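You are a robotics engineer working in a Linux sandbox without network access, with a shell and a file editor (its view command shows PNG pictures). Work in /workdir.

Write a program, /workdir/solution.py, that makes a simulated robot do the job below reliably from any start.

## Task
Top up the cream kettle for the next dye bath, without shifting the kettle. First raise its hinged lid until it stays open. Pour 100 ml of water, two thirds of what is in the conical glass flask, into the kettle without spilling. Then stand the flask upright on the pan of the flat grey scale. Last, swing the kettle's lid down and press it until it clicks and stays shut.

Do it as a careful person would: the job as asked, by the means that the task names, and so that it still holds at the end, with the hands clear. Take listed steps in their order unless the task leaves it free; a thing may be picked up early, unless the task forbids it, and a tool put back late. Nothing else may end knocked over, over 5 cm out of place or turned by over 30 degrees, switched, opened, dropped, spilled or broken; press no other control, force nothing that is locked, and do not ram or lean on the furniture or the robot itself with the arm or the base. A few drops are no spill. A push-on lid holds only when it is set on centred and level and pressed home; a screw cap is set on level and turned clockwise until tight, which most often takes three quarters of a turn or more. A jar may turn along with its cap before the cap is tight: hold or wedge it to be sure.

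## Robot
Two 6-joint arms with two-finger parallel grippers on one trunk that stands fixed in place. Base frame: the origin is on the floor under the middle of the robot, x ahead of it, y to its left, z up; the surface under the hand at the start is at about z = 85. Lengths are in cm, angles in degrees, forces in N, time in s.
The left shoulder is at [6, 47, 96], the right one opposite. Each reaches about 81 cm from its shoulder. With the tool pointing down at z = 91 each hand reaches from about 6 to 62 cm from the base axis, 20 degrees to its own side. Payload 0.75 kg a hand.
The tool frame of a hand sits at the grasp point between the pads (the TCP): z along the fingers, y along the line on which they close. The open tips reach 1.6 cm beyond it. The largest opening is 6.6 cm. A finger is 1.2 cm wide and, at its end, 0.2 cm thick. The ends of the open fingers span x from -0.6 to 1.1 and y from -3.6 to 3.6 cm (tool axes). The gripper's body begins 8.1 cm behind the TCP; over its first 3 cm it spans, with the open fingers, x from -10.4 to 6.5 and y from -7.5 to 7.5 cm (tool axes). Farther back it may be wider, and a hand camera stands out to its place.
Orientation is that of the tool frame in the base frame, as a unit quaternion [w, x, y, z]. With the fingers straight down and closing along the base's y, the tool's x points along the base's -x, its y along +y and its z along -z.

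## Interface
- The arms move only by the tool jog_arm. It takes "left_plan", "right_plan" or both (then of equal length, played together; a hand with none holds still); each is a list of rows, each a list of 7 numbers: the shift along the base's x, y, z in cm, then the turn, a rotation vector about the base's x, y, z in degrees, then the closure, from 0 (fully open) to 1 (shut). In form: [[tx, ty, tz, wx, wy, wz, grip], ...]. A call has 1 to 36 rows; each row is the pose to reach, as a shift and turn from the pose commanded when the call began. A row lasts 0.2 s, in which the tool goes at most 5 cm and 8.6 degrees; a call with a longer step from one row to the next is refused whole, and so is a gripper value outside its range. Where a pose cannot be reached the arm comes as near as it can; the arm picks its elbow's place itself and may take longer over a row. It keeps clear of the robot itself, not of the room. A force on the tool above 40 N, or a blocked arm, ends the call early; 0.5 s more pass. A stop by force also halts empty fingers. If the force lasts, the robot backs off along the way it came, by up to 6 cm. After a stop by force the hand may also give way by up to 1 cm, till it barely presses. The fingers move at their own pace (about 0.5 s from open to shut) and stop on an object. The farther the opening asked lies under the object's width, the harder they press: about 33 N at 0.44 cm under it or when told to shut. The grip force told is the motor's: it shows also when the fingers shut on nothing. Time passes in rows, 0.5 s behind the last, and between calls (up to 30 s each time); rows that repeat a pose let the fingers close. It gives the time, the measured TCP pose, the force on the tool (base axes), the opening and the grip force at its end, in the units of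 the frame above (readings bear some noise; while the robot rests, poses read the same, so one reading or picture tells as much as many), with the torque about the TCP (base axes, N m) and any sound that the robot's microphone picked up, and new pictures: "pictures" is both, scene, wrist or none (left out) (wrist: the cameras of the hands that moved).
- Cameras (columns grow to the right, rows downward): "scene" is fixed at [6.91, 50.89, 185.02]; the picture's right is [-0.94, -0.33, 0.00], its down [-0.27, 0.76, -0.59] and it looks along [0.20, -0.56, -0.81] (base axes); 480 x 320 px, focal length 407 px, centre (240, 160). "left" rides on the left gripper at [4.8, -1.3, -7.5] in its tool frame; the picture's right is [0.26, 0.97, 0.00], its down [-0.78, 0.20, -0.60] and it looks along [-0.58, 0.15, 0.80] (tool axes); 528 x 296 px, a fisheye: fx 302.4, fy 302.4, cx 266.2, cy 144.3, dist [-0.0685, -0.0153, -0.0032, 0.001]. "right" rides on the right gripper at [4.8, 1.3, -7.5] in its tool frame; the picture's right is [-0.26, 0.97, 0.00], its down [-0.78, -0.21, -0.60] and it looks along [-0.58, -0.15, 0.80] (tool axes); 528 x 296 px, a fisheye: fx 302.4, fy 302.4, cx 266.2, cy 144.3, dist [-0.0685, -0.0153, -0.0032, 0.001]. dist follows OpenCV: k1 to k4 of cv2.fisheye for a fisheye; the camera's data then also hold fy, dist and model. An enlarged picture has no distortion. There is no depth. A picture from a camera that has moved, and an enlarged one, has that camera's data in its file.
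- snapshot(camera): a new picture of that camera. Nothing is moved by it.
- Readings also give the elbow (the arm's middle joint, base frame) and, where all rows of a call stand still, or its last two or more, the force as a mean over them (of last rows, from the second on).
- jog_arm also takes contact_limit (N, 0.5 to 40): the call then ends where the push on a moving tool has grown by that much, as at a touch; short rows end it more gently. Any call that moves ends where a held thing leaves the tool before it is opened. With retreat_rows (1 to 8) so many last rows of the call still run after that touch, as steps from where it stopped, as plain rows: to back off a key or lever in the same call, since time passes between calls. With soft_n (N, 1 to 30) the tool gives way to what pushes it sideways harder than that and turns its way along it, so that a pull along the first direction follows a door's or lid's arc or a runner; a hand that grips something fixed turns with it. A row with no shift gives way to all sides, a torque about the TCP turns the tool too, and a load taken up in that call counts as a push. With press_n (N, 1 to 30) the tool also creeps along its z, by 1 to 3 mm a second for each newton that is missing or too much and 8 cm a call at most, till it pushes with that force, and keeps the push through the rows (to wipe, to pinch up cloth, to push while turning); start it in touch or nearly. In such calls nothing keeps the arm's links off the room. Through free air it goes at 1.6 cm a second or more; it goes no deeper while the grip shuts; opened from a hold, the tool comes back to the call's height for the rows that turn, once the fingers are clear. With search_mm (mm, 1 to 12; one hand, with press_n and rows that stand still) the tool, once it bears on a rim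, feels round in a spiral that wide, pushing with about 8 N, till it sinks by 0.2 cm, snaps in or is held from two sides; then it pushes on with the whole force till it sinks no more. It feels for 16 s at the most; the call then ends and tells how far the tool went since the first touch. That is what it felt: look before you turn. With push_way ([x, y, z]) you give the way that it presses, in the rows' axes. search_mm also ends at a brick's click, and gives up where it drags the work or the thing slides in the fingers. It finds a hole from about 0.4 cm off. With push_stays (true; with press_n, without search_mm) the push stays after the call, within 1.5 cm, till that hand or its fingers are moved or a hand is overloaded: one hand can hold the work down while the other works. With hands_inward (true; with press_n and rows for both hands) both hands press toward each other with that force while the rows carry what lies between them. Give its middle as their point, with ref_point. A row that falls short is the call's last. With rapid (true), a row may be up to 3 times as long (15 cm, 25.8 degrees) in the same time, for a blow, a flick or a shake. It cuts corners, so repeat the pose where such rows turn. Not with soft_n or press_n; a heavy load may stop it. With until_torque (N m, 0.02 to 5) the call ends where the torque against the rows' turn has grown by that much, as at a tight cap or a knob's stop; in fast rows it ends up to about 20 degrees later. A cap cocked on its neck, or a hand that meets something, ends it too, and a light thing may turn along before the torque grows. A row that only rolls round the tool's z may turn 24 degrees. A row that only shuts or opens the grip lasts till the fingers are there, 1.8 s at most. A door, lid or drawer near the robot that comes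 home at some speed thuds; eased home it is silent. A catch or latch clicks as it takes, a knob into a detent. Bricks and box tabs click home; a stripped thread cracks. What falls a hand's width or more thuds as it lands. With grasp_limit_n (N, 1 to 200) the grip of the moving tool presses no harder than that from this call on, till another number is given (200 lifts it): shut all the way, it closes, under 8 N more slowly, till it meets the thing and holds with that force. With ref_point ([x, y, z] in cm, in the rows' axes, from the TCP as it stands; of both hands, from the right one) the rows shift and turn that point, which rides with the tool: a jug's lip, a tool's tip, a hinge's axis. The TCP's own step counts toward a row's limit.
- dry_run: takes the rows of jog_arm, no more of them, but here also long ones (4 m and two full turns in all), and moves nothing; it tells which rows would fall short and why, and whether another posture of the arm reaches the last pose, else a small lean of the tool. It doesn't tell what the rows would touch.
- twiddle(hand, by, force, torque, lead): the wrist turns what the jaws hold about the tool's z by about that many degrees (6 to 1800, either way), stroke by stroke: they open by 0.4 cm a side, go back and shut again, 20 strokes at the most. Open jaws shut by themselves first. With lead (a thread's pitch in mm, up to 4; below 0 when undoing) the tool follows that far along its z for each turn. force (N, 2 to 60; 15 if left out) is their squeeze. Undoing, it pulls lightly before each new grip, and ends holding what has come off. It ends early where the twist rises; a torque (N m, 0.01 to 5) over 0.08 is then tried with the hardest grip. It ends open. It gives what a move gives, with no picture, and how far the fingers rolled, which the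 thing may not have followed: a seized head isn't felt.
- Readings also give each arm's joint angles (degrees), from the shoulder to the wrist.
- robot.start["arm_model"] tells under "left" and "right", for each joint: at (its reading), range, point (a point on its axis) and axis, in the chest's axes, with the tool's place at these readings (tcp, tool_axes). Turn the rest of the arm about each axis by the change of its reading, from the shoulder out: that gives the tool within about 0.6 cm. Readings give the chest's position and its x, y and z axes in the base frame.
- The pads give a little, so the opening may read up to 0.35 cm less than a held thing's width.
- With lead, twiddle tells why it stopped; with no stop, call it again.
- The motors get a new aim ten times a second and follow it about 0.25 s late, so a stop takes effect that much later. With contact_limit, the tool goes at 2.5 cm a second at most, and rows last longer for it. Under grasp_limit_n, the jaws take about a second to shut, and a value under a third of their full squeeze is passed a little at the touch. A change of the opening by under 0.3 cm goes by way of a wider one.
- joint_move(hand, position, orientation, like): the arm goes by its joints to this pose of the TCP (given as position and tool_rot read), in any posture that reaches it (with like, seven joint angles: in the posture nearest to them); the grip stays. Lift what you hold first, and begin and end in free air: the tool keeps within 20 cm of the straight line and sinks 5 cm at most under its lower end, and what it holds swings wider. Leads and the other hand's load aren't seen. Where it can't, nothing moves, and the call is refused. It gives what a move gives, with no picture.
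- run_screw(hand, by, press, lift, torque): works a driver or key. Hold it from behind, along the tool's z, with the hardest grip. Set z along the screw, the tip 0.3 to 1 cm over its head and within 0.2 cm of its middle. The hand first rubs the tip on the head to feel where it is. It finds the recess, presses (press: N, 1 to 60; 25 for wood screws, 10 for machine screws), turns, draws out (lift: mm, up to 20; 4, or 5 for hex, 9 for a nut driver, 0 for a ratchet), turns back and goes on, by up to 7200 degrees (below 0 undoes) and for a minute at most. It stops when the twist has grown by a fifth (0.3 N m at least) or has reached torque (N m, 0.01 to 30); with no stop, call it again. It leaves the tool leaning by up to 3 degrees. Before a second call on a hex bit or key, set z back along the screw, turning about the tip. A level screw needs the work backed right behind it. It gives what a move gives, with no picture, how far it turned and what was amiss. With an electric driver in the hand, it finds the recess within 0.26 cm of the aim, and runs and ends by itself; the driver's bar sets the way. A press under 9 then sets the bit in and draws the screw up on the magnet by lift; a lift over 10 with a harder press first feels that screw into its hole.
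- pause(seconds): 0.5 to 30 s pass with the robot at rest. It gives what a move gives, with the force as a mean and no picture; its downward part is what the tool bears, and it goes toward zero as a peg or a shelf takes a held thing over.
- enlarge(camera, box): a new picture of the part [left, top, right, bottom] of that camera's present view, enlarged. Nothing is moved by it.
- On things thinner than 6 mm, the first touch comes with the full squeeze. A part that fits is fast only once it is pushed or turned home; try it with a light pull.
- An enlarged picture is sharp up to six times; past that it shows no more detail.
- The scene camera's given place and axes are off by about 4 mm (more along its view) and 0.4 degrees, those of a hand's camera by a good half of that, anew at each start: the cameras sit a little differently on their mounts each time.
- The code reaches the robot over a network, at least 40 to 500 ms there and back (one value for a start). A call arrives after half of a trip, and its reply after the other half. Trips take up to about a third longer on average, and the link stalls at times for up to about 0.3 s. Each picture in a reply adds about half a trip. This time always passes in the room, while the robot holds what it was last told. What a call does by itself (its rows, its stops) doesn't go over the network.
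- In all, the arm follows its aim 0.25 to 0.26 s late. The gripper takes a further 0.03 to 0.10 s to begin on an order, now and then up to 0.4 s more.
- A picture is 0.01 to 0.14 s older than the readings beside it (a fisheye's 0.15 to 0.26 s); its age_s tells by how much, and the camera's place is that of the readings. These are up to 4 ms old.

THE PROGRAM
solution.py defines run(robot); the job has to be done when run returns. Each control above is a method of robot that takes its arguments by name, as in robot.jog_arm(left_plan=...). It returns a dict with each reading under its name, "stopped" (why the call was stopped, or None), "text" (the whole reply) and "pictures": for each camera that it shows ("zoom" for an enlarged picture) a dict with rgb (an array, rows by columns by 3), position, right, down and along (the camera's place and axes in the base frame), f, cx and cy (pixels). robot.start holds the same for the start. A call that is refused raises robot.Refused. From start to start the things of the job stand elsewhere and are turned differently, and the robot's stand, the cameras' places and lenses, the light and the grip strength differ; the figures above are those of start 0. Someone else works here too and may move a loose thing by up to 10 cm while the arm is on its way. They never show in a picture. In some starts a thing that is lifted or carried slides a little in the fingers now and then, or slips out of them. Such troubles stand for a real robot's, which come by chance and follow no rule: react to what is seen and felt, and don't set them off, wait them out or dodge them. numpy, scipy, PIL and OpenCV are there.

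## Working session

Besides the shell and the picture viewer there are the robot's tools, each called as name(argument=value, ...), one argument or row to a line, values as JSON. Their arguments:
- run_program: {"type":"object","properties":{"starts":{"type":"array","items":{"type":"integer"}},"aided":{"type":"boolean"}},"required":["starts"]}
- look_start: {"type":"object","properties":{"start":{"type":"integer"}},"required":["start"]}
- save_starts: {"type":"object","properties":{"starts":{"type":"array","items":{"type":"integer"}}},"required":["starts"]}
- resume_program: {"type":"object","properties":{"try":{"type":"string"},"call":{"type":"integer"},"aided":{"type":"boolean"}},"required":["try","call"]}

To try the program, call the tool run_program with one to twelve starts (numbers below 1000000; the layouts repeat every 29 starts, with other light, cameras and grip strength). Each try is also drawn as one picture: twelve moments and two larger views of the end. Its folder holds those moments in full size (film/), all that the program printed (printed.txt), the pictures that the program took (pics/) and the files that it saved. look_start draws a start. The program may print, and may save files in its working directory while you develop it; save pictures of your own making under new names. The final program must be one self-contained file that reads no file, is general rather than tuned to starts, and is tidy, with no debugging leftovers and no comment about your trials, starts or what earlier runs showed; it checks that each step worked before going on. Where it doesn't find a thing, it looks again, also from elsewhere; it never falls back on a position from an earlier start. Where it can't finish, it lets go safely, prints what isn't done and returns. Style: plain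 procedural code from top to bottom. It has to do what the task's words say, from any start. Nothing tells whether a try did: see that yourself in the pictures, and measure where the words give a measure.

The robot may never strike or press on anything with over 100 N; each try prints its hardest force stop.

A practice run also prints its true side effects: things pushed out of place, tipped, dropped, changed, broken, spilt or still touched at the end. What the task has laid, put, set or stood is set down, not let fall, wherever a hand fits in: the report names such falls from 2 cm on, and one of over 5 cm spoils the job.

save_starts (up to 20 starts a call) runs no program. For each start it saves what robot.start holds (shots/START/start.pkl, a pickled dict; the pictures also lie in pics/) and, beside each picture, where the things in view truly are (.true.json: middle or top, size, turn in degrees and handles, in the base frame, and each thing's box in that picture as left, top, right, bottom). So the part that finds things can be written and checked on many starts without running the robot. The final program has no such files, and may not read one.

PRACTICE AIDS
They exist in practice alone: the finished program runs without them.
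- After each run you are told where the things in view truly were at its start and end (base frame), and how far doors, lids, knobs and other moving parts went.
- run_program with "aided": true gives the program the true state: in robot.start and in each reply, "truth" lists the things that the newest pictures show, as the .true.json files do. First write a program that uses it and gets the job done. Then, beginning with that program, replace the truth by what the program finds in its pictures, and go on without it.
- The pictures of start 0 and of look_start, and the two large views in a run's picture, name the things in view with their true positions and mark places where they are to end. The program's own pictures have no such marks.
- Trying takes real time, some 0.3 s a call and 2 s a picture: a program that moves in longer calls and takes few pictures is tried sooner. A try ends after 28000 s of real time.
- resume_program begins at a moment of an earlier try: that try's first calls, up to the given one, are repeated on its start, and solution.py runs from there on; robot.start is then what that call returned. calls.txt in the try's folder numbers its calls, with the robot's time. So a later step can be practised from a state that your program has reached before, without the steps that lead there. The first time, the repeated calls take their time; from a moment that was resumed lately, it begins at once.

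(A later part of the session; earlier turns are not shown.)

```bash
cd /workdir; cat src/p1.py src/p2.py
```

```text
"""Top up the kettle from the flask, stand the flask on the scale and shut the lid.

The things are found by fitting their outlines to the pictures. The same fits correct the arms'
joint readings, so all poses below are true poses (4 x 4, cm) and all angles are in degrees.
"""
import itertools

import cv2
import numpy as np
from numpy.linalg import inv, norm
from scipy.spatial.transform import Rotation

UP = np.array([0., 0., 1.])
TABLE = 85.

# The arms. Joints: waist, upper arm (0 is upright), elbow, forearm roll, wrist pitch, wrist roll.
SHOULDER = {'left': np.array([6., 47., 96.]), 'right': np.array([6., -47., 96.])}
SIDE = {'left': -1, 'right': 1}
UPPER_ARM, FOREARM, HAND = 30.59, 30., 19.97
TOOL_AXES = np.array([[0., 0., 1.], [0., 1., 0.], [-1., 0., 0.]])
LOWEST = np.array([-175., -92.7, 5., -175., -105., -175.])
HIGHEST = np.array([175., 81.3, 166.8, 175., 126., 175.])
PARKED = np.array([0., -15., 75., 0., 85., 0.])
STRETCHED = 45.  # under this bend of the elbow, the joints' friction reads as a large force on the tool
OPENING = 6.6

# The things, each in its own frame on the table. Profiles are (radius, height).
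KETTLE_WALL = np.array([(7.94, 1.34), (7.91, 2.72), (7.14, 10.), (5.98, 19.57)])  # handle at +x
LID = np.array([(5.9, 19.6), (5.9, 20.03), (3.56, 20.5), (1.78, 20.65)])
LID_FRONT = -4.28
HINGE = np.array([6.2, 0., 19.9])
KNOB = np.array([-1.28, 0., 22.1])
KNOB_CAP = np.array([(1., -.42), (1.19, -.15), (1.19, .15), (1., .42)])
LID_OPEN, LID_STAYS = 82., 78.  # its stop, and the angle from which it springs there
FLASK_CONE = np.array([(4.19, .4), (1.7, 10.75)])
LIP = 14.35
FLASK_LIP = np.array([(1.77, 14.2), (1.87, LIP), (1.77, 14.5)])
FLASK_INSIDE = np.array([(4.16, .27), (1.45, 10.1), (1.45, 14.5)])
FLASK_BRIM = np.array([1.87, 14.42])  # where the lip shows as a dark band
FLASK_FOOT = .2  # the height at which the bottom shows as a dark line
SCALE_SIZE = np.array([10.95, 8.45, 1.8])  # half length, half width, height; display at -x
PAN = np.array([1.8, 0., 1.8])
MIDDLE = {'kettle': 14., 'flask': 6., 'scale': 1.8}
RADIUS = {'kettle': 16., 'flask': 10., 'scale': 14.}
GLASS = np.array([(r * np.cos(a), r * np.sin(a), z) for a in np.arange(12) * np.pi / 6
                  for z in np.linspace(0, 14.5, 9) for r in [np.interp(z, *FLASK_CONE.T[::-1])]])
GOOD = {'kettle': .3, 'lid': .27, 'flask': .3, 'scale': .35}  # the least quality of a fit that counts
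CLUTTER = 1.2  # the height of small things that may lie on the bench

# The job.
FULL_ML, POUR_ML = 150., 100.
FIRST_TILT, ML_PER_DEGREE = 91.8, 9.  # this tilt leaves a little over a third; what each degree more pours
KNOB_OPENING = 4.6
NECK = 12.2  # the height at which the flask is held
LIFT = 7.

now = {}    # the newest readings, and what the program knows of the job
world = {}  # places (x, y, yaw) of the things, and the errors of the arms and cameras
views = []  # the fits that `world` rests on


# ---------------------------------------------------------------------------------- geometry

def rot(vector):
    return cv2.Rodrigues(np.radians(np.asarray(vector, float)))[0]


def rotvec(matrix):
    return np.degrees(cv2.Rodrigues(np.ascontiguousarray(matrix[:3, :3]))[0].ravel())


def unit(v):
    return v / norm(v, axis=-1, keepdims=True)


def heading(azimuth, elevation=0.):
    a, e = np.radians([azimuth, elevation])
    return np.array([np.cos(a) * np.cos(e), np.sin(a) * np.cos(e), np.sin(e)])


def bearing(v):
    return np.degrees(np.arctan2(v[1], v[0]))


def pose(place=(0, 0, 0), turn=(0, 0, 0)):
    matrix = np.eye(4)
    matrix[:3, :3] = rot(turn) if np.ndim(turn) == 1 else turn
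    matrix[:3, 3] = place
    return matrix


def about(point, turn):
    return pose(point, turn) @ pose(-np.asarray(point))


def apply(matrix, points):
    return points @ matrix[:3, :3].T + matrix[:3, 3]


def axes(z, y):
    return np.column_stack([np.cross(y, z), y, z])


def standing(place):
    return pose([place[0], place[1], TABLE], [0, 0, place[2]])


def drawn_back(tool, by=6.):
    return tool @ pose([0, 0, -by])


def lid_turn(angle):
    return about(HINGE, [0, angle, 0])


def forward(hand, q):
    """The tool's pose, the elbow and the wrist at these joint angles."""
    upper = rot([0, 0, q[0]]) @ rot([0, q[1] - 90, 0])
    fore = upper @ rot([0, q[2], 0])
    tool = fore @ rot([q[3], 0, 0]) @ rot([0, q[4], 0]) @ rot([q[5], 0, 0])
    elbow = SHOULDER[hand] + UPPER_ARM * upper[:, 0]
    wrist = elbow + FOREARM * fore[:, 0]
    return pose(wrist + HAND * tool[:, 0], tool @ TOOL_AXES), elbow, wrist


def inverse(hand, tool):
    """The postures (wrist bent one way or the other) that put the tool at this pose."""
    w = tool[:3, 3] - HAND * tool[:3, 2] - SHOULDER[hand]
    d = norm(w)
    if not 10 < d < UPPER_ARM + FOREARM - .3:
        return []
    bend = np.degrees(np.arccos((d * d - UPPER_ARM ** 2 - FOREARM ** 2) / (2 * UPPER_ARM * FOREARM)))
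    lean = 90 - np.degrees(np.arcsin(w[2] / d)
                           + np.arccos((UPPER_ARM ** 2 + d * d - FOREARM ** 2) / (2 * UPPER_ARM * d)))
    m = (rot([0, 0, bearing(w)]) @ rot([0, lean - 90 + bend, 0])).T @ tool[:3, :3] @ TOOL_AXES.T
    pitch = np.degrees(np.arccos(np.clip(m[0, 0], -1, 1)))
    return [np.array([bearing(w), lean, bend, bearing([-s * m[2, 0], s * m[1, 0]]), s * pitch,
                      bearing([s * m[0, 2], s * m[0, 1]])]) for s in (1, -1)]


def read_joints(hand):
    j, s = now[hand + '_joint angles'], SIDE[hand]
    return np.array([s * j[0], j[1] + 11.3, j[3] - 11.2, s * j[4], j[5], s * j[6]])


def joints(hand):
    return read_joints(hand) + world[hand][6:]


def tool_pose(hand):
    return forward(hand, joints(hand))[0]


# ------------------------------------------------------------------------------------ shapes

def rings(profile, n=72):
    a = np.linspace(0, 2 * np.pi, n, endpoint=False)
    return np.vstack([np.column_stack([r * np.cos(a), r * np.sin(a), np.full(n, z)]) for r, z in profile])


def curve(points, gap, closed=False, flat=None):
    """Evenly spaced edge points along a line: rows of place and direction."""
    flat = points if flat is None else flat
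    if closed:
        points, flat = np.vstack([points, points[:1]]), np.vstack([flat, flat[:1]])
    run = np.r_[0, np.cumsum(norm(np.diff(flat, axis=0), axis=1))]
    at = np.arange(gap / 2, run[-1], gap)
    here, ahead = (np.column_stack([np.interp(at + d, run, c) for c in points.T]) for d in (0, .02))
    return np.hstack([here, ahead - here])


def outline(points, eye, gap):
    """The edge points round a convex body as seen from the eye."""
    sight = points.mean(0) - eye
    seen = (points - eye) @ axes(unit(sight), unit(np.cross(sight, [.3, .9, .1])))
    flat = seen[:, :2] / seen[:, 2:] * norm(sight)
    hull = cv2.convexHull(flat.astype(np.float32), returnPoints=False)[:, 0]
    return curve(points[hull], gap, True, flat[hull])


def corner(u, v):
    """The signed distance from the region where both u and v are below zero."""
    return np.hypot(np.maximum(u, 0), np.maximum(v, 0)) + np.minimum(np.maximum(u, v), 0)


def kettle_gap(points, angle):
    """How far points of the kettle's frame lie outside its body, handle, lid and knob."""
    x, y, z = points.T
    body = corner(np.hypot(x, y) - np.interp(z, *KETTLE_WALL.T[::-1]), z - KETTLE_WALL[-1, 1])
    handle = corner(np.hypot(corner(x - 10.4, abs(z - 11) - 4.8) - 2.2, y) - 1.13, 5 - x)
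    on_lid = apply(lid_turn(-angle), points)
    x, y, z = on_lid.T
    r = np.hypot(x, y)
    lid = corner(np.maximum(r - LID[0, 0], LID_FRONT - x),
                 np.maximum(LID[0, 1] - z, z - np.interp(r, *LID[:0:-1].T)))
    x, y, z = (on_lid - KNOB).T
    return np.min([body, handle, lid, corner(np.hypot(x, y) - 1.19, abs(z) - .42)], axis=0)


def unhidden(edge, eye, angle, reach=24):
    rays = edge[:, None, :3] + unit(eye - edge[:, :3])[:, None] * np.arange(.6, reach, .4)[:, None]
    return edge[kettle_gap(rays.reshape(-1, 3), angle).reshape(len(edge), -1).min(1) > -.18]


def facing(edge, eye):
    return ((eye - edge[:, :3]) * edge[:, :3])[:, :2].sum(1) > 0


def lid_edges(eye, angle):
    lid = rings(LID)
    lid[:, 0] = np.maximum(lid[:, 0], LID_FRONT)
    rim = outline(apply(lid_turn(angle), lid), eye, .4)
    if angle < 10:
        rim = rim[~facing(rim, eye) | (rim[:, 0] < LID_FRONT + .3)]
    knob = outline(apply(lid_turn(angle), rings(KNOB_CAP, 36) + KNOB), eye, .2)
    return unhidden(np.vstack([rim, knob]), eye, angle)


def body_edges(eye, angle):
    wall = outline(rings(KETTLE_WALL), eye, .6)
    wall = wall[(wall[:, 2] < 19.2) & ((wall[:, 0] > -4.2) | (wall[:, 2] < 12))]
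    rim = curve(rings(KETTLE_WALL[-1:]), .4, True)
    rim = rim[facing(rim, eye) & (abs(rim[:, 0] - .6) < 4.8)]
    a = np.radians(np.linspace(-55, 55, 45))
    r = 5.98 + 2.11 * np.exp(-(a / .31) ** 2)
    spout = curve(np.column_stack([-r * np.cos(a), r * np.sin(a), np.full(45, 19.55)]), .4)
    grip = curve(np.array([[6.2, 0, 17.7], [10.4, 0, 18], [12.07, 0, 16.4], [12.57, 0, 14.57],
                           [12.57, 0, 5.9], [11.1, 0, 4], [8, 0, 4]]), .7)
    across = np.hstack([1.13 * unit(np.cross(grip[:, 3:], grip[:, :3] - eye)), 0 * grip[:, 3:]])
    parts = [wall, rim, spout, grip + across, grip - across]
    if eye[0] > -3 and angle < 10:
        barrel = rings([(.35, -1.9), (.35, 1.9)], 16)[:, [0, 2, 1]] + HINGE + [.1, 0, .06]
        parts.append(outline(barrel, eye, .4))
    return unhidden(np.vstack(parts), eye, angle)


def water_profile(ml):
    """Bottom and surface of so much water in the upright flask."""
    z = np.linspace(FLASK_INSIDE[0, 1], 8, 200)
    r = np.interp(z, *FLASK_INSIDE.T[::-1])
    held = np.r_[0, np.cumsum(np.pi * (r[1:] * r[:-1]) * np.diff(z))]
    return np.array([FLASK_INSIDE[0], [np.interp(ml, held, r), np.interp(ml, held, z)]])


def glass_edges(eye, above):
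    cone = outline(rings(FLASK_CONE), eye, .3)
    neck = outline(rings([FLASK_CONE[1], (1.7, 14.)]), eye, .3)
    return np.vstack([cone[(cone[:, 2] > above) & (cone[:, 2] < 10.4)],
                      neck[(neck[:, 2] > 11) & (neck[:, 2] < 13.5)], outline(rings(FLASK_LIP), eye, .25)])


def flask_edges(eye, ml):
    water = water_profile(ml)
    sides = outline(rings(water), eye, .3)
    return np.vstack([curve(rings(water[1:]), .3, True), sides[sides[:, 2] < water[1, 1] - .3],
                      glass_edges(eye, water[1, 1] + .5)])


def held_edges(eye):
    return np.vstack([glass_edges(eye, 0), outline(rings(FLASK_LIP), eye, .1)])


def level_edges(eye, ml):
    water = water_profile(ml)
    return np.vstack([curve(rings(water[1:]), .15, True), glass_edges(eye, water[1, 1] + .5)])


def lip_edges(eye):
    """The lip's outline and inner edge, about its own middle."""
    return np.vstack([outline(rings(FLASK_LIP - [0, LIP]), eye, .1), curve(rings([(1.5, .1)]), .15, True)])


def scale_plate():
    corners = rings([(2., SCALE_SIZE[2]), (2., SCALE_SIZE[2] - .6)], 40)
    return corners + np.sign(corners + 1e-6) * np.r_[SCALE_SIZE[:2] - 2., 0]


def scale_edges(eye):
    z = SCALE_SIZE[2]
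    display = np.array([[-9.85, -3, z], [-7.45, -3, z], [-7.45, 3, z], [-9.85, 3, z]])
    return np.vstack([outline(scale_plate(), eye, .6), curve(display, .4, True),
                      curve(rings([(.9, z + .15)]) + [-8.6, -5.5, 0], .4, True)])


def edges(thing, eye):
    """The edges that a thing shows to an eye, in its own frame and in its present state."""
    if thing == 'kettle':
        return np.vstack([body_edges(eye, now['lid']), lid_edges(eye, now['lid'])])
    return flask_edges(eye, now['ml']) if thing == 'flask' else scale_edges(eye)


# ---------------------------------------------------------------------------------- pictures

def prepare(camera, picture):
    """Adds brightness and colour layers to a picture, and notes where its camera was told to be."""
    rgb = picture['rgb'].astype(np.float32)
    r, g, b = np.log(rgb + 12).transpose(2, 0, 1)
    layers = np.dstack([np.log(rgb.mean(2) + 12), 1.2 * (r - b), 1.2 * (g - (r + b) / 2)])
    told = pose(picture['position'], np.column_stack([picture[k] for k in ('right', 'down', 'along')]))
    pic = dict(picture, camera=camera, layers=cv2.GaussianBlur(layers, (0, 0), .7), mount=told,
               usable=np.pad(np.ones(np.subtract(r.shape, 6), np.uint8), 3))
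    if camera != 'scene':
        pic['joints'] = read_joints(camera)
        pic['mount'] = inv(forward(camera, pic['joints'])[0]) @ told
        finger = np.array([[.9, 0, 1.9], [-.9, 0, 1.9], [.9, .6, 1.9], [-1.9, 0, -6], [1.9, 0, -4],
                           [1.9, 3.2, -3], [1.9, 3.2, -5.5], [-1.9, 3.2, -6]])
        finger[:, 1] += now[camera + '_gripper_width'] / 2 - .15
        for s in (1, -1):
            uv = project(pic, apply(inv(pic['mount']), finger * [1, s, 1]))
            cv2.fillConvexPoly(pic['usable'], cv2.convexHull(np.clip(uv, -9e3, 9e3).astype(np.int32)), 0)
    return pic


def camera_pose(pic, errors):
    e = errors[pic['camera']]
    mount = pose(pic['mount'][:3, 3] + e[:3], rot(e[3:6]) @ pic['mount'][:3, :3])
    return mount if pic['camera'] == 'scene' else forward(pic['camera'], pic['joints'] + e[6:])[0] @ mount


def project(pic, points):
    """Pixels of points that are given in the camera's frame."""
    xy, z = points[..., :2], points[..., 2:]
    if pic.get('model') == 'fisheye':
        r = norm(xy, axis=-1, keepdims=True) + 1e-9
        t = np.minimum(np.arctan2(r, z), 1.45)
        size = t * np.polyval([*pic['dist'][::-1], 1], t * t) / r
    else:
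        size = 1 / np.maximum(z, .5)
    return [pic['cx'], pic['cy']] + pic['f'] * xy * size


def sample(image, uv, border=cv2.BORDER_REPLICATE):
    return cv2.remap(image, (uv - .5).astype(np.float32), None, cv2.INTER_LINEAR, borderMode=border)


def in_picture(pic, seen, edge):
    """The edge points that the picture shows, their pixels and their normals."""
    uv = project(pic, apply(seen, edge[:, :3]))
    along = unit(project(pic, apply(seen, edge[:, :3] + edge[:, 3:])) - uv + 1e-12)
    shown = sample(pic['usable'], uv[None], cv2.BORDER_CONSTANT)[0] > 0
    return edge[shown, :3], uv[shown], along[shown, ::-1] * [1, -1]


def match(pic, uv, normal, reach):
    """How far along its normal each point's best edge lies, and how clear that edge is."""
    steps = np.arange(-reach - 1, reach + 1.01, .5)
    line = uv[:, None] + normal[:, None] * steps[:, None]
    colour = np.mean([sample(pic['layers'], line + normal[:, None, ::-1] * [k, -k]) for k in range(-2, 3)], 0)
    strength = norm(colour[:, 4:] - colour[:, :-4], axis=2)
    before, here, after = strength[:, :-2], strength[:, 1:-1], strength[:, 2:]
    clear = np.where((here > before) & (here >= after), here / (here + .12), 0)
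    best = np.arange(len(uv)), (clear * np.exp(-(steps[3:-3] / reach) ** 2)).argmax(1)
    fine = .5 * (before - after)[best] / ((before - 2 * here + after)[best] - 1e-9)
    return steps[3:-3][best[1]] + .5 * np.clip(fine, -1, 1), clear[best]


def edge_maps(pic):
    """For twelve directions, how clear an edge of that direction lies near each pixel."""
    if 'maps' not in pic:
        dx, dy = cv2.Sobel(pic['layers'], -1, 1, 0) / 4, cv2.Sobel(pic['layers'], -1, 0, 1) / 4
        slopes = [norm(dx * c + dy * s, axis=2) for c, s, _ in map(heading, range(0, 180, 15))]
        pure = [np.maximum(slopes[k] - slopes[k - 6], 0) * pic['usable'] for k in range(12)]
        pic['maps'] = np.array([cv2.GaussianBlur(m / (m + .12), (0, 0), 1.3) for m in pure], np.float32)
    return pic['maps']


def agreement(pic, seen, edge):
    """How well the picture's edges agree with these."""
    _, uv, normal = in_picture(pic, seen, edge)
    way = np.round(bearing(normal.T) / 15).astype(int) % 12
    return edge_maps(pic)[way, uv[:, 1].astype(int), uv[:, 0].astype(int)].sum() / (len(uv) + 20)


def slide(pic, guesses, shape, span):
    """Slides each guessed pose over the picture by up to span pixels; gives the best."""
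    maps = np.pad(edge_maps(pic), ((0, 0), (span, span), (span, span)))
    best = -1, guesses[0]
    for seen in guesses:
        edge = shape(inv(seen)[:3, 3])
        _, uv, normal = in_picture(pic, seen, edge)
        score = np.zeros((2 * span + 1,) * 2)
        for (u, v), k in zip(uv.astype(int), np.round(bearing(normal.T) / 15).astype(int) % 12):
            score += maps[k, v:v + 2 * span + 1, u:u + 2 * span + 1]
        score /= np.sqrt(len(edge))
        if score.max() > best[0]:
            dv, du = np.subtract(np.unravel_index(score.argmax(), score.shape), span)
            best = score.max(), pose(turn=np.degrees([-dv, du, 0]) / pic['f']) @ seen
    return best[1]


def nudge(step, middle):
    return pose(step[:3]) @ about(middle * UP, step[3:])


def difference(a, b, middle):
    """The step that nudges pose a to pose b."""
    d = inv(a) @ b
    return np.r_[apply(d, middle * UP) - middle * UP, rotvec(d)]


def fit(pic, seen, shape, middle, slack, reaches=(8, 5, 3, 2.5)):
    """Fits a shape's pose in the camera's frame to the picture's edges, within about this slack."""
    start, prior = seen, np.diag(1 / np.square(slack))
    for reach in reaches:
        edge = shape(inv(seen)[:3, 3])
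        points, uv, normal = in_picture(pic, seen, edge)
        if len(points) < 30:
            return dict(seen=seen, quality=0.)
        offset, clear = match(pic, uv, normal, reach)
        slope = np.column_stack([((project(pic, apply(seen, points + d)) - uv) * normal).sum(1) * 100
                                 for d in np.eye(3) / 100])
        slope = np.hstack([slope, np.radians(np.cross(points - middle * UP, slope))])
        pull, step = prior @ difference(seen, start, middle), np.zeros(6)
        for _ in range(6):
            weight = clear ** 2 / (1 + ((slope @ step - offset) / max(.7, reach / 4)) ** 2)
            sure = (slope.T * weight) @ slope
            step = np.linalg.solve(sure + prior, slope.T @ (weight * offset) + pull)
        seen = seen @ nudge(step, middle)
    miss = offset - slope @ step
    return dict(seen=seen, sure=sure, rest=np.linalg.solve(sure + prior / 50, slope.T @ (weight * miss)),
                quality=np.mean(clear * np.exp(-(miss / 1.5) ** 2)) * min(1, 2.5 * len(points) / len(edge)))


def misfit(view, guess):
    seen = inv(camera_pose(view, guess)) @ standing(guess[view['place']])
    return view['weight'] @ (difference(view['seen'], seen, view['middle']) - view['rest'])


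def remember(pic, thing, found):
    """Adds a fit to the views, and works out the places and errors that suit all views best."""
    shape_error = np.diag(np.square([.04, .04, .04, .15, .15, .3]))
    values, vectors = np.linalg.eigh(inv(inv(found['sure'] / 2 + 1e-6 * np.eye(6)) + shape_error))
    views.append(dict(found, place=thing, middle=MIDDLE[thing], camera=pic['camera'], mount=pic['mount'],
                      joints=pic.get('joints'), weight=(vectors * np.sqrt(abs(values))).T))
    spread = {'scene': [.5] * 3 + [.3] * 3, 'left': [.18] * 3 + [.2] * 3 + [2.5] * 6}
    spread['right'] = spread['left']
    ends = np.cumsum([len(v) for v in world.values()])
    columns = {name: np.arange(end - len(world[name]), end) for name, end in zip(world, ends)}
    prior = np.concatenate([1 / np.square(spread.get(name, [30.] * 3)) for name in world])
    for trust in (30, 10, 4, 4):
        total = np.diag(prior)
        pull = -prior * np.concatenate([v * (name in spread) for name, v in world.items()])
        for view in views:
            miss, slope = misfit(view, world), np.zeros((6, len(prior)))
            for name in (view['camera'], view['place']):
                for column, d in zip(columns[name], np.eye(len(world[name])) / 50):
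                    slope[:, column] = 50 * (misfit(view, {**world, name: world[name] + d}) - miss)
            weight = 1 / (1 + (norm(miss) / trust) ** 2)
            total += weight * slope.T @ slope
            pull -= weight * slope.T @ miss
        step = np.linalg.solve(total, pull)
        for name in world:
            world[name] = world[name] + step[columns[name]]


def forget(thing):
    """A thing has left its place. Its old views still tell of the arms' errors."""
    if thing in world:
        former = f'{thing} before view {len(views)}'
        world[former] = world.pop(thing)
        for view in views:
            if view['place'] == thing:
                view['place'] = former


def blob(thing, eye):
    """The border of the patch by which a thing stands out from the bench."""
    if thing == 'kettle':
        wall = outline(rings(KETTLE_WALL), eye, 1.5)
        rim = outline(rings(KETTLE_WALL[-1:]), eye, 1.) * [1, 1, 1, -1, -1, -1]
        return np.vstack([wall[wall[:, 2] < 19], rim[unit(rim[:, :2]) @ unit(eye[:2]) > .3]])
    if thing == 'flask':
        return outline(rings(water_profile(now['ml'])), eye, .6)
    return outline(scale_plate(), eye, 1.5)


def candidates(pic, thing):
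    """The likeliest places on the bench: the kettle is lighter than it, water and scale are greyer."""
    camera = camera_pose(pic, world)
    layer = cv2.GaussianBlur(pic['layers'] @ np.float32([1, 0, 0] if thing == 'kettle' else [.4, -1, 0]),
                             (0, 0), .8)
    gap, band = (.5, .5) if thing == 'flask' else (1., 1.)
    grid = np.array([[x, y, 0] for x in np.arange(-4, 4, gap) for y in np.arange(-4, 4, gap)])
    found = []
    for x, y, yaw in itertools.product(range(20, 70, 8), range(-60, 61, 8),
                                       range(-90, 90, 10) if thing == 'scale' else [0]):
        seen = inv(camera) @ standing([x, y, yaw])
        points, _, normal = in_picture(pic, seen, border := blob(thing, inv(seen)[:3, 3]))
        if len(points) < .6 * len(border):
            continue
        uv = project(pic, apply(seen, points + (grid @ rot([0, 0, yaw]))[:, None]))
        out = normal * band * pic['f'] / norm(seen[:3, 3])
        contrast = np.tanh((sample(layer, uv - out) - sample(layer, uv + out)) / .25)
        score = contrast.mean(1) - .5 * contrast.std(1)
        found.append((score.max(), *(grid[score.argmax()] + [x, y, yaw])))
    places = []
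    for _, *place in sorted(found, reverse=True):
        if len(places) < 4 and all(norm(np.subtract(place, other)[:2]) > 4 for other in places):
            places.append(np.array(place))
    return places
```

```bash
cd /workdir; cat src/p3.py src/p4.py
```

```text
# -------------------------------------------------------------------------------------- room

def arm_balls(hand, q, opening):
    """Balls (x, y, z, radius) that cover the arm. The first four are the ends of the fingers."""
    tool, elbow, wrist = forward(hand, q)
    finger = [(.2, .2, .9, .8), (0, .5, -1.2, .7), (0, .8, -2.8, 1.1), (0, 1.3, -4.6, 1.6), (0, 1.6, -6.8, 1.9)]
    balls = np.array([(x, s * (opening / 2 + y), z, r) for x, y, z, r in finger for s in (1, -1)] + [
        (0, 5.3, -9.8, 2.5), (0, -5.3, -9.8, 2.5), (0, 2.6, -9.8, 2.8), (0, -2.6, -9.8, 2.8),
        (5.3, 1.3 * SIDE[hand], -8.2, 1.5), (3.5, 0, -9.8, 1.8), (-4.5, 0, -10.5, 2.2), (-7.8, 0, -10.4, 3.1),
        (0, 0, -13.5, 3.5), (0, 0, -17, 3.5), (0, 0, -20, 4)])
    balls[:, :3] = apply(tool, balls[:, :3])
    return np.vstack([balls, np.c_[np.linspace(wrist, elbow, 8)[1:], np.full(7, 4.)]])


def self_gap(hand, q):
    """How far the hand keeps from its own arm's base and upper arm, as the robot reckons it."""
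    read = q - world[hand][6:]
    balls, upper = arm_balls(hand, read, OPENING)[:20], unit(forward(hand, read)[1] - SHOULDER[hand])
    off = balls[:, :3] - SHOULDER[hand]
    return (np.minimum(corner(norm(off[:, :2], axis=1), off[:, 2]),
                       norm(off - np.maximum(off @ upper, 0)[:, None] * upper, axis=1)) - balls[:, 3]).min() - 6


def clearance(hand, q, opening=OPENING, lid=None, at=None, hold=None):
    """The least gap between the arm, with the flask that it holds, and all that is round it.

    at names a thing that the hand is taking hold of; hold is the tool's pose in the held flask's frame.
    """
    balls = arm_balls(hand, q, opening)
    x, y, z, r = balls.T
    gaps = [z - r - TABLE - CLUTTER * (1 if at == 'flask' or hold is not None else 2),
            np.maximum(68 - x, z - 120) - r, np.hypot(x + 3, y) - r - 6]
    if q[2] > 110:
        gaps.append(self_gap(hand, q))
    if 'flask' in world and hold is None and at != 'flask':
        gaps.append(corner(np.hypot(x - world['flask'][0], y - world['flask'][1]) - 4.2, z - TABLE - 16.5) - r)
    if 'kettle' in world:
        if hold is not None:
            glass = apply(forward(hand, q)[0] @ inv(hold), GLASS)
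            balls = np.vstack([balls, np.c_[glass, np.zeros(len(glass))]])
        balls = balls[4:] if at == 'kettle' else balls
        near = apply(inv(standing(world['kettle'])), balls[:, :3])
        gaps.append(np.minimum(kettle_gap(near, now['lid'] if lid is None else lid),
                               norm(near - [-6.3, 0, 17.7], axis=1) - 2.4) - balls[:, 3])
    return min(gap.min() for gap in gaps)


def comfortable(q):
    """Away from the joints' stops and from the postures in which the tool is hard to steer."""
    return min((q - LOWEST).min(), (HIGHEST - q).min()) > 6 and q[2] > 18 and 13 < abs(q[4]) < 112


def stretch(path):
    """A cost that grows as the elbow straightens along a path."""
    bend = min(q[2] for q in path)
    return max(STRETCHED - bend, 0) + 4 * max(STRETCHED - 10 - bend, 0)


def between(a, b, step=2., turn=5.):
    """Poses on the straight way from a to b, b included."""
    twist = rotvec(b[:3, :3] @ a[:3, :3].T)
    n = int(max(norm(b[:3, 3] - a[:3, 3]) / step, norm(twist) / turn)) + 1
    return [pose(a[:3, 3] + (b - a)[:3, 3] * s, rot(twist * s) @ a[:3, :3]) for s in np.arange(1, n + 1) / n]


def trace(hand, q, poses, strict=True):
    """The joint angles that go on from q through these poses, or None."""
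    path = []
    for tool in poses:
        postures = [p for p in inverse(hand, tool) if p[4] * q[4] > 0]
        if not postures or abs(postures[0] - q).max() > 60 or strict and not comfortable(postures[0]):
            return None
        q = postures[0]
        path.append(q)
    return path


def route(hand, start, goal, gap):
    """Corners of a way through joint space that keeps this gap, or None."""
    ends = [(q, clearance(hand, q) - .3) for q in (start, goal)]

    def free(a, b):
        return all(clearance(hand, q) > min(gap, *(c + abs(q - end).max() / 30 for end, c in ends))
                   for q in np.linspace(a, b, int(abs(b - a).max() / 4) + 2))

    if free(start, goal):
        return [goal]
    dice = np.random.default_rng(0)
    for wide in np.linspace(.3, 2.5, 500):
        shift = dice.normal([0, -12, -8, 0, 0, 0], [18, 15, 18, 25, 25, 25]) * wide
        for shares in ([.5], [.1, .9]):
            corners = [start + (goal - start) * s + shift for s in shares] + [goal]
            if all(comfortable(q) and clearance(hand, q) > gap for q in corners[:-1]) and all(
                    free(a, b) for a, b in zip([start] + corners, corners)):
                return corners
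    return None


# ------------------------------------------------------------------------------------ moving

def call(name, **arguments):
    reply = getattr(now['robot'], name)(**arguments)
    now.update({key: value for key, value in reply.items() if value is not None})
    now['clicked'] |= 'click' in reply['text']
    return reply


def need(condition, complaint):
    if not condition:
        raise RuntimeError(complaint)


def lag(hand, q, way):
    """How far the joints trail their command, by friction and weight, when they go this way."""
    tool, elbow, wrist = forward(hand, q)
    upper, fore, grasp = np.array([elbow - SHOULDER[hand], wrist - elbow, tool[:3, 2]]) @ heading(q[0])
    on_elbow = .111 * fore + .63 * grasp
    on_shoulder = on_elbow + .203 * upper
    return (way * np.array([.24, .55 + .11 * abs(on_shoulder), .58, .33, .38, .28])
            - [0, .22 * on_shoulder, .12 * on_elbow, 0, 0, 0])


def hop(hand, aim):
    """A joint move to the posture with these readings. Tells whether the arm got there."""
    tool, s = forward(hand, aim)[0], SIDE[hand]
    like = np.array([s * aim[0], aim[1] - 11.3, 0, aim[2] + 11.2, s * aim[3], aim[4], s * aim[5]])
    turn = np.roll(Rotation.from_matrix(tool[:3, :3]).as_quat(), 1)
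    try:
        reply = call('joint_move', hand=hand, position=tool[:3, 3].tolist(), orientation=turn.tolist(),
                     like=like.tolist())
    except now['robot'].Refused:
        return False
    now[hand + ' aim'] = read_joints(hand) if reply['stopped'] else aim
    return not reply['stopped']


def travel(hand, goal, gap=4.):
    """Takes the empty hand to a posture by short joint moves. Tells whether it got there."""
    corners = route(hand, joints(hand), goal, gap)
    if corners is None:
        return False
    now[hand + ' lead'] = np.zeros((3, 6))
    for a, b in zip([joints(hand)] + corners, corners):
        for q in np.linspace(a, b, int((abs(b - a) / [30, 25, 30, 60, 45, 90]).max()) + 2)[1:]:
            aim = q - world[hand][6:] + lag(hand, q, np.sign(b - a))
            aim[4] = np.copysign(max(abs(aim[4]), 10), aim[4])
            if not (hop(hand, aim) or drive(hand, np.linspace(joints(hand), q, 12)[1:])):
                return False
    return True


def park(hand):
    need(travel(hand, PARKED) or travel(hand, PARKED, 2.), f'the {hand} arm found no way back')


def drive(hand, path, free=True, tries=6):
    """Moves through true joint angles, a row each, leading every joint by its lag.

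    After a move through free air, what the joints missed goes into their next lead.
    Tells whether the move ran to its end.
    """
    q, way, lead = joints(hand), np.zeros(6, int), now[hand + ' lead']
    aims = [now[hand + ' aim']]
    for target in path:
        moves = abs(target - q) > .06
        way, q = np.where(moves, np.sign(target - q), way).astype(int), np.where(moves, target, q)
        aim = np.where(way, q - world[hand][6:] + lag(hand, q, way) + lead[way, range(6)], aims[-1])
        pace = np.interp(min(aim[2], aims[-1][2]), [25, 35, STRETCHED, 60], [.3, .6, 2, 9])  # of the shoulder
        rows = max(len(between(forward(hand, aims[-1])[0], forward(hand, aim)[0], 4.5, 8)),
                   int(abs(aim - aims[-1])[1] / pace))
        aims += list(np.linspace(aims[-1], aim, rows + 1)[1:])
    for first in range(0, len(aims) - 1, 36):
        start, *tools = [forward(hand, aim)[0] for aim in aims[first:first + 37]]
        plan = [[*(tool - start)[:3, 3], *rotvec(tool @ inv(start)), now[hand + ' grip']] for tool in tools]
        reply = call('jog_arm', **{hand + '_plan': np.array(plan).tolist()})
        now[hand + ' aim'] = aims[first + len(plan)]
        if reply['stopped'] or 'out of reach' in reply['text']:
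            now[hand + ' aim'] = read_joints(hand) + (0 if reply['stopped'] else lag(hand, q, 0))
            # Friction alone can stop a stretched arm. It sags at such a stop, so it is raised before it goes on.
            if tries and 'force' in (reply['stopped'] or '') and joints(hand)[2] < STRETCHED:
                hop(hand, read_joints(hand) + lag(hand, joints(hand), 0) - [0, 2.5, 0, 0, 0, 0])
                return drive(hand, path[norm(path - joints(hand), axis=1).argmin():], free, tries - 1)
            return False
    if free:
        missed = lead[way, range(6)] + q - joints(hand)
        lead[way, range(6)] = np.clip(missed, -1, 1)
        now[hand + ' aim'] = now[hand + ' aim'] - (missed - lead[way, range(6)])
    return True


def move(hand, tool, step=2., free=True):
    """Moves the tool in a straight line to this pose. Tells whether the move ran to its end."""
    path = trace(hand, joints(hand), between(tool_pose(hand), tool, step), strict=False)
    need(path, f'the {hand} arm cannot reach on')
    return drive(hand, path, free)


def settle(hand, tool, within=.12):
    """Corrects a small miss of the tool's pose."""
    for _ in range(3):
        miss = difference(tool, tool_pose(hand), 0)
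        if norm(miss[:3]) < within and norm(miss[3:]) < 5 * within or not move(hand, tool):
            break


def grip(hand, opening, **options):
    now[hand + ' grip'] = 1 - opening / OPENING
    return call('jog_arm', **{hand + '_plan': [[0] * 6 + [now[hand + ' grip']]] * 3}, **options)


# ----------------------------------------------------------------------------------- looking

def photograph(camera, point=None, radius=None):
    """A new picture, enlarged round a point if one is given. The arms are blanked in the scene's."""
    if point is None:
        pic = prepare(camera, call('snapshot', camera=camera)['pictures'][camera])
        now[camera + ' picture'] = pic
    else:
        whole = now[camera + ' picture']
        at = apply(inv(camera_pose(whole, world)), point)
        size = np.array(whole['usable'].shape[::-1])
        half = size / 2 * np.clip(2 * radius * whole['f'] / norm(at) / size[1], 1 / 6, .98)
        centre = np.clip(project(whole, at), half, size - half)
        box = np.r_[centre - half, centre + half].astype(int).tolist()
        pic = prepare(camera, call('enlarge', camera=camera, box=box)['pictures']['zoom'])
    if camera == 'scene':
        for hand in SIDE:
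            balls = arm_balls(hand, joints(hand), now[hand + '_gripper_width'])
            at = apply(inv(camera_pose(pic, world)), balls[:, :3])
            for uv, r in zip(project(pic, at), (balls[:, 3] + .5) * pic['f'] / np.maximum(at[:, 2], 10)):
                cv2.circle(pic['usable'], np.clip(uv, -9e3, 9e3).astype(int).tolist(), int(r), 0, -1)
    return pic


def calibrated(camera):
    return camera == 'scene' or sum(view['camera'] == camera for view in views) >= 3


def examine(pic, thing, place, turns=(0,), span=14):
    """Fits a thing near a place, trying these turns of it. The fit also tells the place found."""
    def shape(eye):
        return edges(thing, eye)

    camera = camera_pose(pic, world)
    rolls, slack = [0], [1.5, 1.5, .4, .5, .5, 6]
    if not calibrated(pic['camera']):
        rolls, span, slack = range(-8, 9, 2), 45, [2, 2, 2, 4, 4, 6]
    guesses = [pose(turn=[0, 0, roll]) @ inv(camera) @ standing(place + [0, 0, turn])
               for roll in rolls for turn in turns]
    seen = slide(pic, guesses, shape, span)
    found = fit(pic, seen, shape, MIDDLE[thing], slack)
    there = camera @ found['seen']
    middle = apply(there, MIDDLE[thing] * UP)
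    sight = middle - camera[:3, 3]
    middle += sight * np.clip((TABLE + MIDDLE[thing] - middle[2]) / min(sight[2], -1), -.1, .1)
    return dict(found, at=np.r_[middle[:2], bearing(there[:, 0])])


def search(camera, thing):
    """Looks for a thing all over a camera's view of the bench, and notes it if it is found."""
    whole = photograph(camera)
    turns = {'kettle': range(0, 360, 8), 'scale': (-6, 0, 6, 174, 180, 186), 'flask': (0,)}[thing]
    for place in candidates(whole, thing):
        pic = photograph(camera, apply(standing(place), MIDDLE[thing] * UP), RADIUS[thing]) \
            if camera == 'scene' else whole
        found = examine(pic, thing, place, turns, 40)
        if found['quality'] > GOOD[thing]:
            forget(thing)
            world[thing] = found['at']
            remember(pic, thing, found)
            return True
    return False


def camera_postures(hand, target, wishes, gap):
    """Postures that turn the hand's camera to a target from (azimuth, elevation, distance, roll)."""
    postures = []
    for azimuth, elevation, distance, roll in wishes:
        along = -heading(bearing(SHOULDER[hand] - target) + azimuth, elevation)
        camera = pose(target - distance * along,
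                      axes(along, np.cross(along, unit(np.cross(along, UP)))) @ rot([0, 0, roll]))
        postures += [q for q in inverse(hand, camera @ inv(now[hand + ' picture']['mount']))
                     if comfortable(q) and max(abs(q[3]), abs(q[5])) < 125 and clearance(hand, q) > gap]
    return postures


def find(thing):
    """Looks for a thing with the scene camera, and then from the hands."""
    if search('scene', thing):
        return
    forget(thing)
    for hand in (['right', 'left'] if thing == 'flask' else ['left', 'right']):
        travel(hand, PARKED - [25 * SIDE[hand], 0, 0, 0, 0, 0])
        if search('scene', thing):
            return
        for swing in (0, 25, 50):
            if travel(hand, PARKED + [swing * SIDE[hand], 0, -10, 0, 0, 0]) and search(hand, thing):
                return
        travel(hand, PARKED)
    need(False, f'the {thing} was not found')


def has_moved(thing, hand=None, touched=False):
    """Checks on a thing with the hand's camera, else the scene's, and notes its place anew if it has moved.

    Gives None where it cannot be seen.
    """
    cameras = [hand, 'scene'] if hand else ['scene']
    for camera in cameras:
        middle = apply(standing(world[thing]), MIDDLE[thing] * UP)
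        pic = photograph(camera) if camera == hand else photograph(camera, middle, RADIUS[thing])
        found = examine(pic, thing, world[thing])
        if found['quality'] > GOOD[thing]:
            change = found['at'] - world[thing]
            moved = norm(change[:2]) > .8 or thing != 'flask' and abs((change[2] + 180) % 360 - 180) > 4
            if moved or touched:
                forget(thing)
                world[thing] = found['at']
            if moved or touched or camera == hand:
                remember(pic, thing, found)
            return bool(moved)
    before = world[thing]
    if any(search(camera, thing) for camera in cameras[::-1]):
        return bool(norm((world[thing] - before)[:2]) > .8)
    return None


def calibrate(hand, thing, count):
    """Views a thing from postures that differ widely, which tells the errors of the arm's readings."""
    wishes = list(itertools.product(range(-75, 76, 25), (25, 40, 55), (26, 34), (-70, -35, 0, 35, 70)))
    tried = [view['joints'] for view in views if view['camera'] == hand]
    goal = len(tried) + count
    for _ in range(2 * count + 2):
        if sum(view['camera'] == hand for view in views) >= goal:
            return
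        gap, here = 4. if calibrated(hand) else 7., joints(hand)
        postures = camera_postures(hand, apply(standing(world[thing]), MIDDLE[thing] * UP), wishes, gap)
        need(postures, f'the {hand} hand cannot look at the {thing}')
        weights = np.array([2, 2, 1.5, 1, 1, .7])
        q = max(postures, key=lambda q: min([110] + [norm((q - other) * weights) for other in tried])
                - .5 * abs(q - here).max() - stretch([q]))
        tried.append(q)
        if travel(hand, q, gap):
            call('pause', seconds=.5)
            has_moved(thing)
            pic = photograph(hand)
            found = examine(pic, thing, world[thing], span=30)
            if found['quality'] > GOOD[thing]:
                remember(pic, thing, found)
    need(calibrated(hand), f'the {hand} camera does not show the {thing}')


# ----------------------------------------------------------------------------------- the lid

def on_knob(hold, angle, off=0):
    return pose(np.zeros(3) + off) @ standing(world['kettle']) @ lid_turn(angle) @ hold


def lid_plan(hand, first, last):
    """The easiest way to pinch the knob and swing the lid: its cost, the hold and the first posture."""
    best = np.inf, None, None
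    angles = np.linspace(first, last, 9)
    for azimuth, slope in itertools.product(range(0, 360, 5), (18, 13, 28, 45)):
        turn = axes(-heading(azimuth, slope), heading(azimuth + 90))
        hold = pose(KNOB - .1 * UP - turn @ [.25, 0, .7], turn)
        swing = [on_knob(hold, angle) for angle in angles]
        for q in inverse(hand, drawn_back(swing[0])):
            path = trace(hand, q, [drawn_back(swing[0]), *swing, drawn_back(swing[-1])])
            if not path:
                continue
            cost = (abs(np.diff(path[1:-1], axis=0)).sum(0) @ [1, 1, 1, 1, 1, .5] + .1 * abs(q - PARKED).sum()
                    + 8 * max(18 - slope, 0) + 2 * stretch(path))
            if cost < best[0] and all(clearance(hand, p, 4.6, angle, at='kettle') > .9
                                      for p, angle in zip(path, [first, *angles, last])):
                best = cost, hold, q
    return best


def lid_in_scene():
    """About how far the scene camera sees the lid stand open, or None."""
    pic = photograph('scene', apply(standing(world['kettle']), 21 * UP), 17)
    seen = inv(camera_pose(pic, world)) @ standing(world['kettle'])
    body = fit(pic, seen, lambda eye: body_edges(eye, now['lid']), MIDDLE['kettle'], [.3] * 3 + [.4] * 3, (5, 3))
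    angles = np.arange(-1., 90)
    scores = [agreement(pic, body['seen'], lid_edges(inv(body['seen'])[:3, 3], angle)) for angle in angles]
    return angles[np.argmax(scores)] if max(scores) > 1.8 * np.median(scores) else None


def see_knob(hand, angles, off=0):
    """Fits the lid, from each of these angles, to the hand's picture.

    Gives the lid's angle and how far the knob lies from its reckoned place at that angle, or None.
    """
    pic = photograph(hand)
    camera, kettle = camera_pose(pic, world), standing(world['kettle'])
    fits = {angle: fit(pic, inv(camera) @ pose(np.zeros(3) + off) @ kettle, lambda eye: lid_edges(eye, angle),
                       KNOB[2], [.2] * 3 + ([1, 3, 1] if angle else [.2] * 3), (12, 8, 5, 3))
            for angle in angles}
    angle = max(fits, key=lambda angle: fits[angle]['quality'])
    if fits[angle]['quality'] < GOOD['lid']:
        return None
    lid = camera @ fits[angle]['seen'] @ lid_turn(angle)
    if angle > 0:
        x, _, z = (inv(kettle) @ lid)[:3, 2]
        angle = min(bearing([z, x]), LID_OPEN)
    return angle, apply(lid, KNOB) - apply(kettle @ lid_turn(angle), KNOB)


def note_lid(hand):
    """Looks whether the lid is shut or how far it stands open. Tells whether that could be seen."""
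    seen = see_knob(hand, (0, 70, 74, 78, 82))
    angle = seen[0] if seen else lid_in_scene()
    if angle is not None:
        now['lid'] = 0. if angle < 35 else min(angle, LID_OPEN)
    return angle is not None


def pinched(hand):
    return 1.8 < now[hand + '_gripper_width'] < 2.6


def pinch_knob(hand, hold):
    """Centres the open fingers on the knob by sight and shuts them. Gives the knob's offset, or None."""
    off = np.zeros(3)
    for back in (2.5, 0, 0, 0, 0, 0):
        tool = drawn_back(on_knob(hold, now['lid'], off), back)
        if not move(hand, tool):
            return None
        settle(hand, tool, .3 if back else .12)
        seen = see_knob(hand, [now['lid'] + d for d in ((0, -3, 3) if now['lid'] else (0,))], off)
        if not seen:
            return None
        now['lid'], off = seen
        if (abs(difference(on_knob(hold, *seen), tool_pose(hand), 0)[:3]) < [.17, .1, .3]).all():
            break
    grip(hand, 0, grasp_limit_n=10)
    return off if pinched(hand) else None


def swing(hand, last, off):
    """Swings the pinched lid to this angle. Gives the tool's pose on the lid, or None if it was stopped."""
    hold = inv(on_knob(np.eye(4), now['lid'], off)) @ tool_pose(hand)
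    angles = np.linspace(now['lid'], last, int(abs(last - now['lid']) / 3) + 2)[1:]
    path = trace(hand, joints(hand), [on_knob(hold, angle, off) for angle in angles], strict=False)
    need(path, f'the {hand} arm cannot follow the lid')
    arrived = drive(hand, path, free=False)
    now['lid'] = last
    return hold if arrived else None


def let_go_of_knob(hand):
    """Opens the fingers and draws back. Tells whether the lid could be seen from there."""
    grip(hand, KNOB_OPENING)
    move(hand, drawn_back(tool_pose(hand)))
    call('pause', seconds=1.)
    return note_lid(hand)


def take_knob(last):
    """Pinches the knob for a swing to this angle. Gives the hand and the knob's offset."""
    for _ in range(5):
        first = now['lid']
        hand = min(SIDE, key=lambda hand: lid_plan(hand, first, last)[0] + 60 * (hand == 'right'))
        if hand != now.get('lid hand', hand):
            park(now['lid hand'])
        now['lid hand'] = hand
        if not any(view['camera'] == hand and view['place'].startswith('kettle') for view in views):
            calibrate(hand, 'kettle', 4)
        _, hold, q = lid_plan(hand, first, last)
        need(hold is not None, 'neither hand can reach the knob of the lid')
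        grip(hand, KNOB_OPENING)
        if travel(hand, q, 3.):
            call('pause', seconds=.5)
            note_lid(hand)
            if not has_moved('kettle', hand) and abs(now['lid'] - first) < 12:
                off = pinch_knob(hand, hold)
                if off is not None:
                    return hand, off
                let_go_of_knob(hand)
                park(hand)
        has_moved('kettle', touched=True)
    need(False, 'the knob of the lid could not be pinched')


def open_lid():
    """Swings the lid up to just short of its stop, where pulling on would drag the kettle."""
    for _ in range(3):
        hand, off = take_knob(LID_OPEN)
        swing(hand, max(now['lid'], 76), off)
        for _ in range(3):
            call('pause', seconds=.5)
            now['lid'], off = see_knob(hand, (70, 74, 78, 82), off) or (now['lid'], off)
            if now['lid'] > LID_STAYS + .5 or not pinched(hand):
                break
            swing(hand, LID_OPEN - 1, off)
        seen = let_go_of_knob(hand)
        park(hand)
        has_moved('kettle', touched=True)
        if seen and now['lid'] > LID_STAYS:
            now['clicked'] = False
            return
    need(False, 'the lid does not stay open')


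def shut_lid():
    """Swings the lid down and presses on, a little at a time, till its catch clicks."""
    for _ in range(3):
        hand, off = take_knob(0)
        if now['lid'] > 0:
            now['clicked'] = False
        hold = swing(hand, min(now['lid'], 5), off)
        for depth in np.arange(0, 2.1, .4):
            if hold is None or not pinched(hand) or depth and now['clicked']:
                break
            move(hand, pose(-depth * UP) @ on_knob(hold, 0, off), step=.25, free=False)
        now['lid'] = 0.
        seen = let_go_of_knob(hand)
        park(hand)
        if seen and now['lid'] == 0 and now['clicked']:
            return
        has_moved('kettle', touched=True)
    need(False, 'the lid did not click shut')
```

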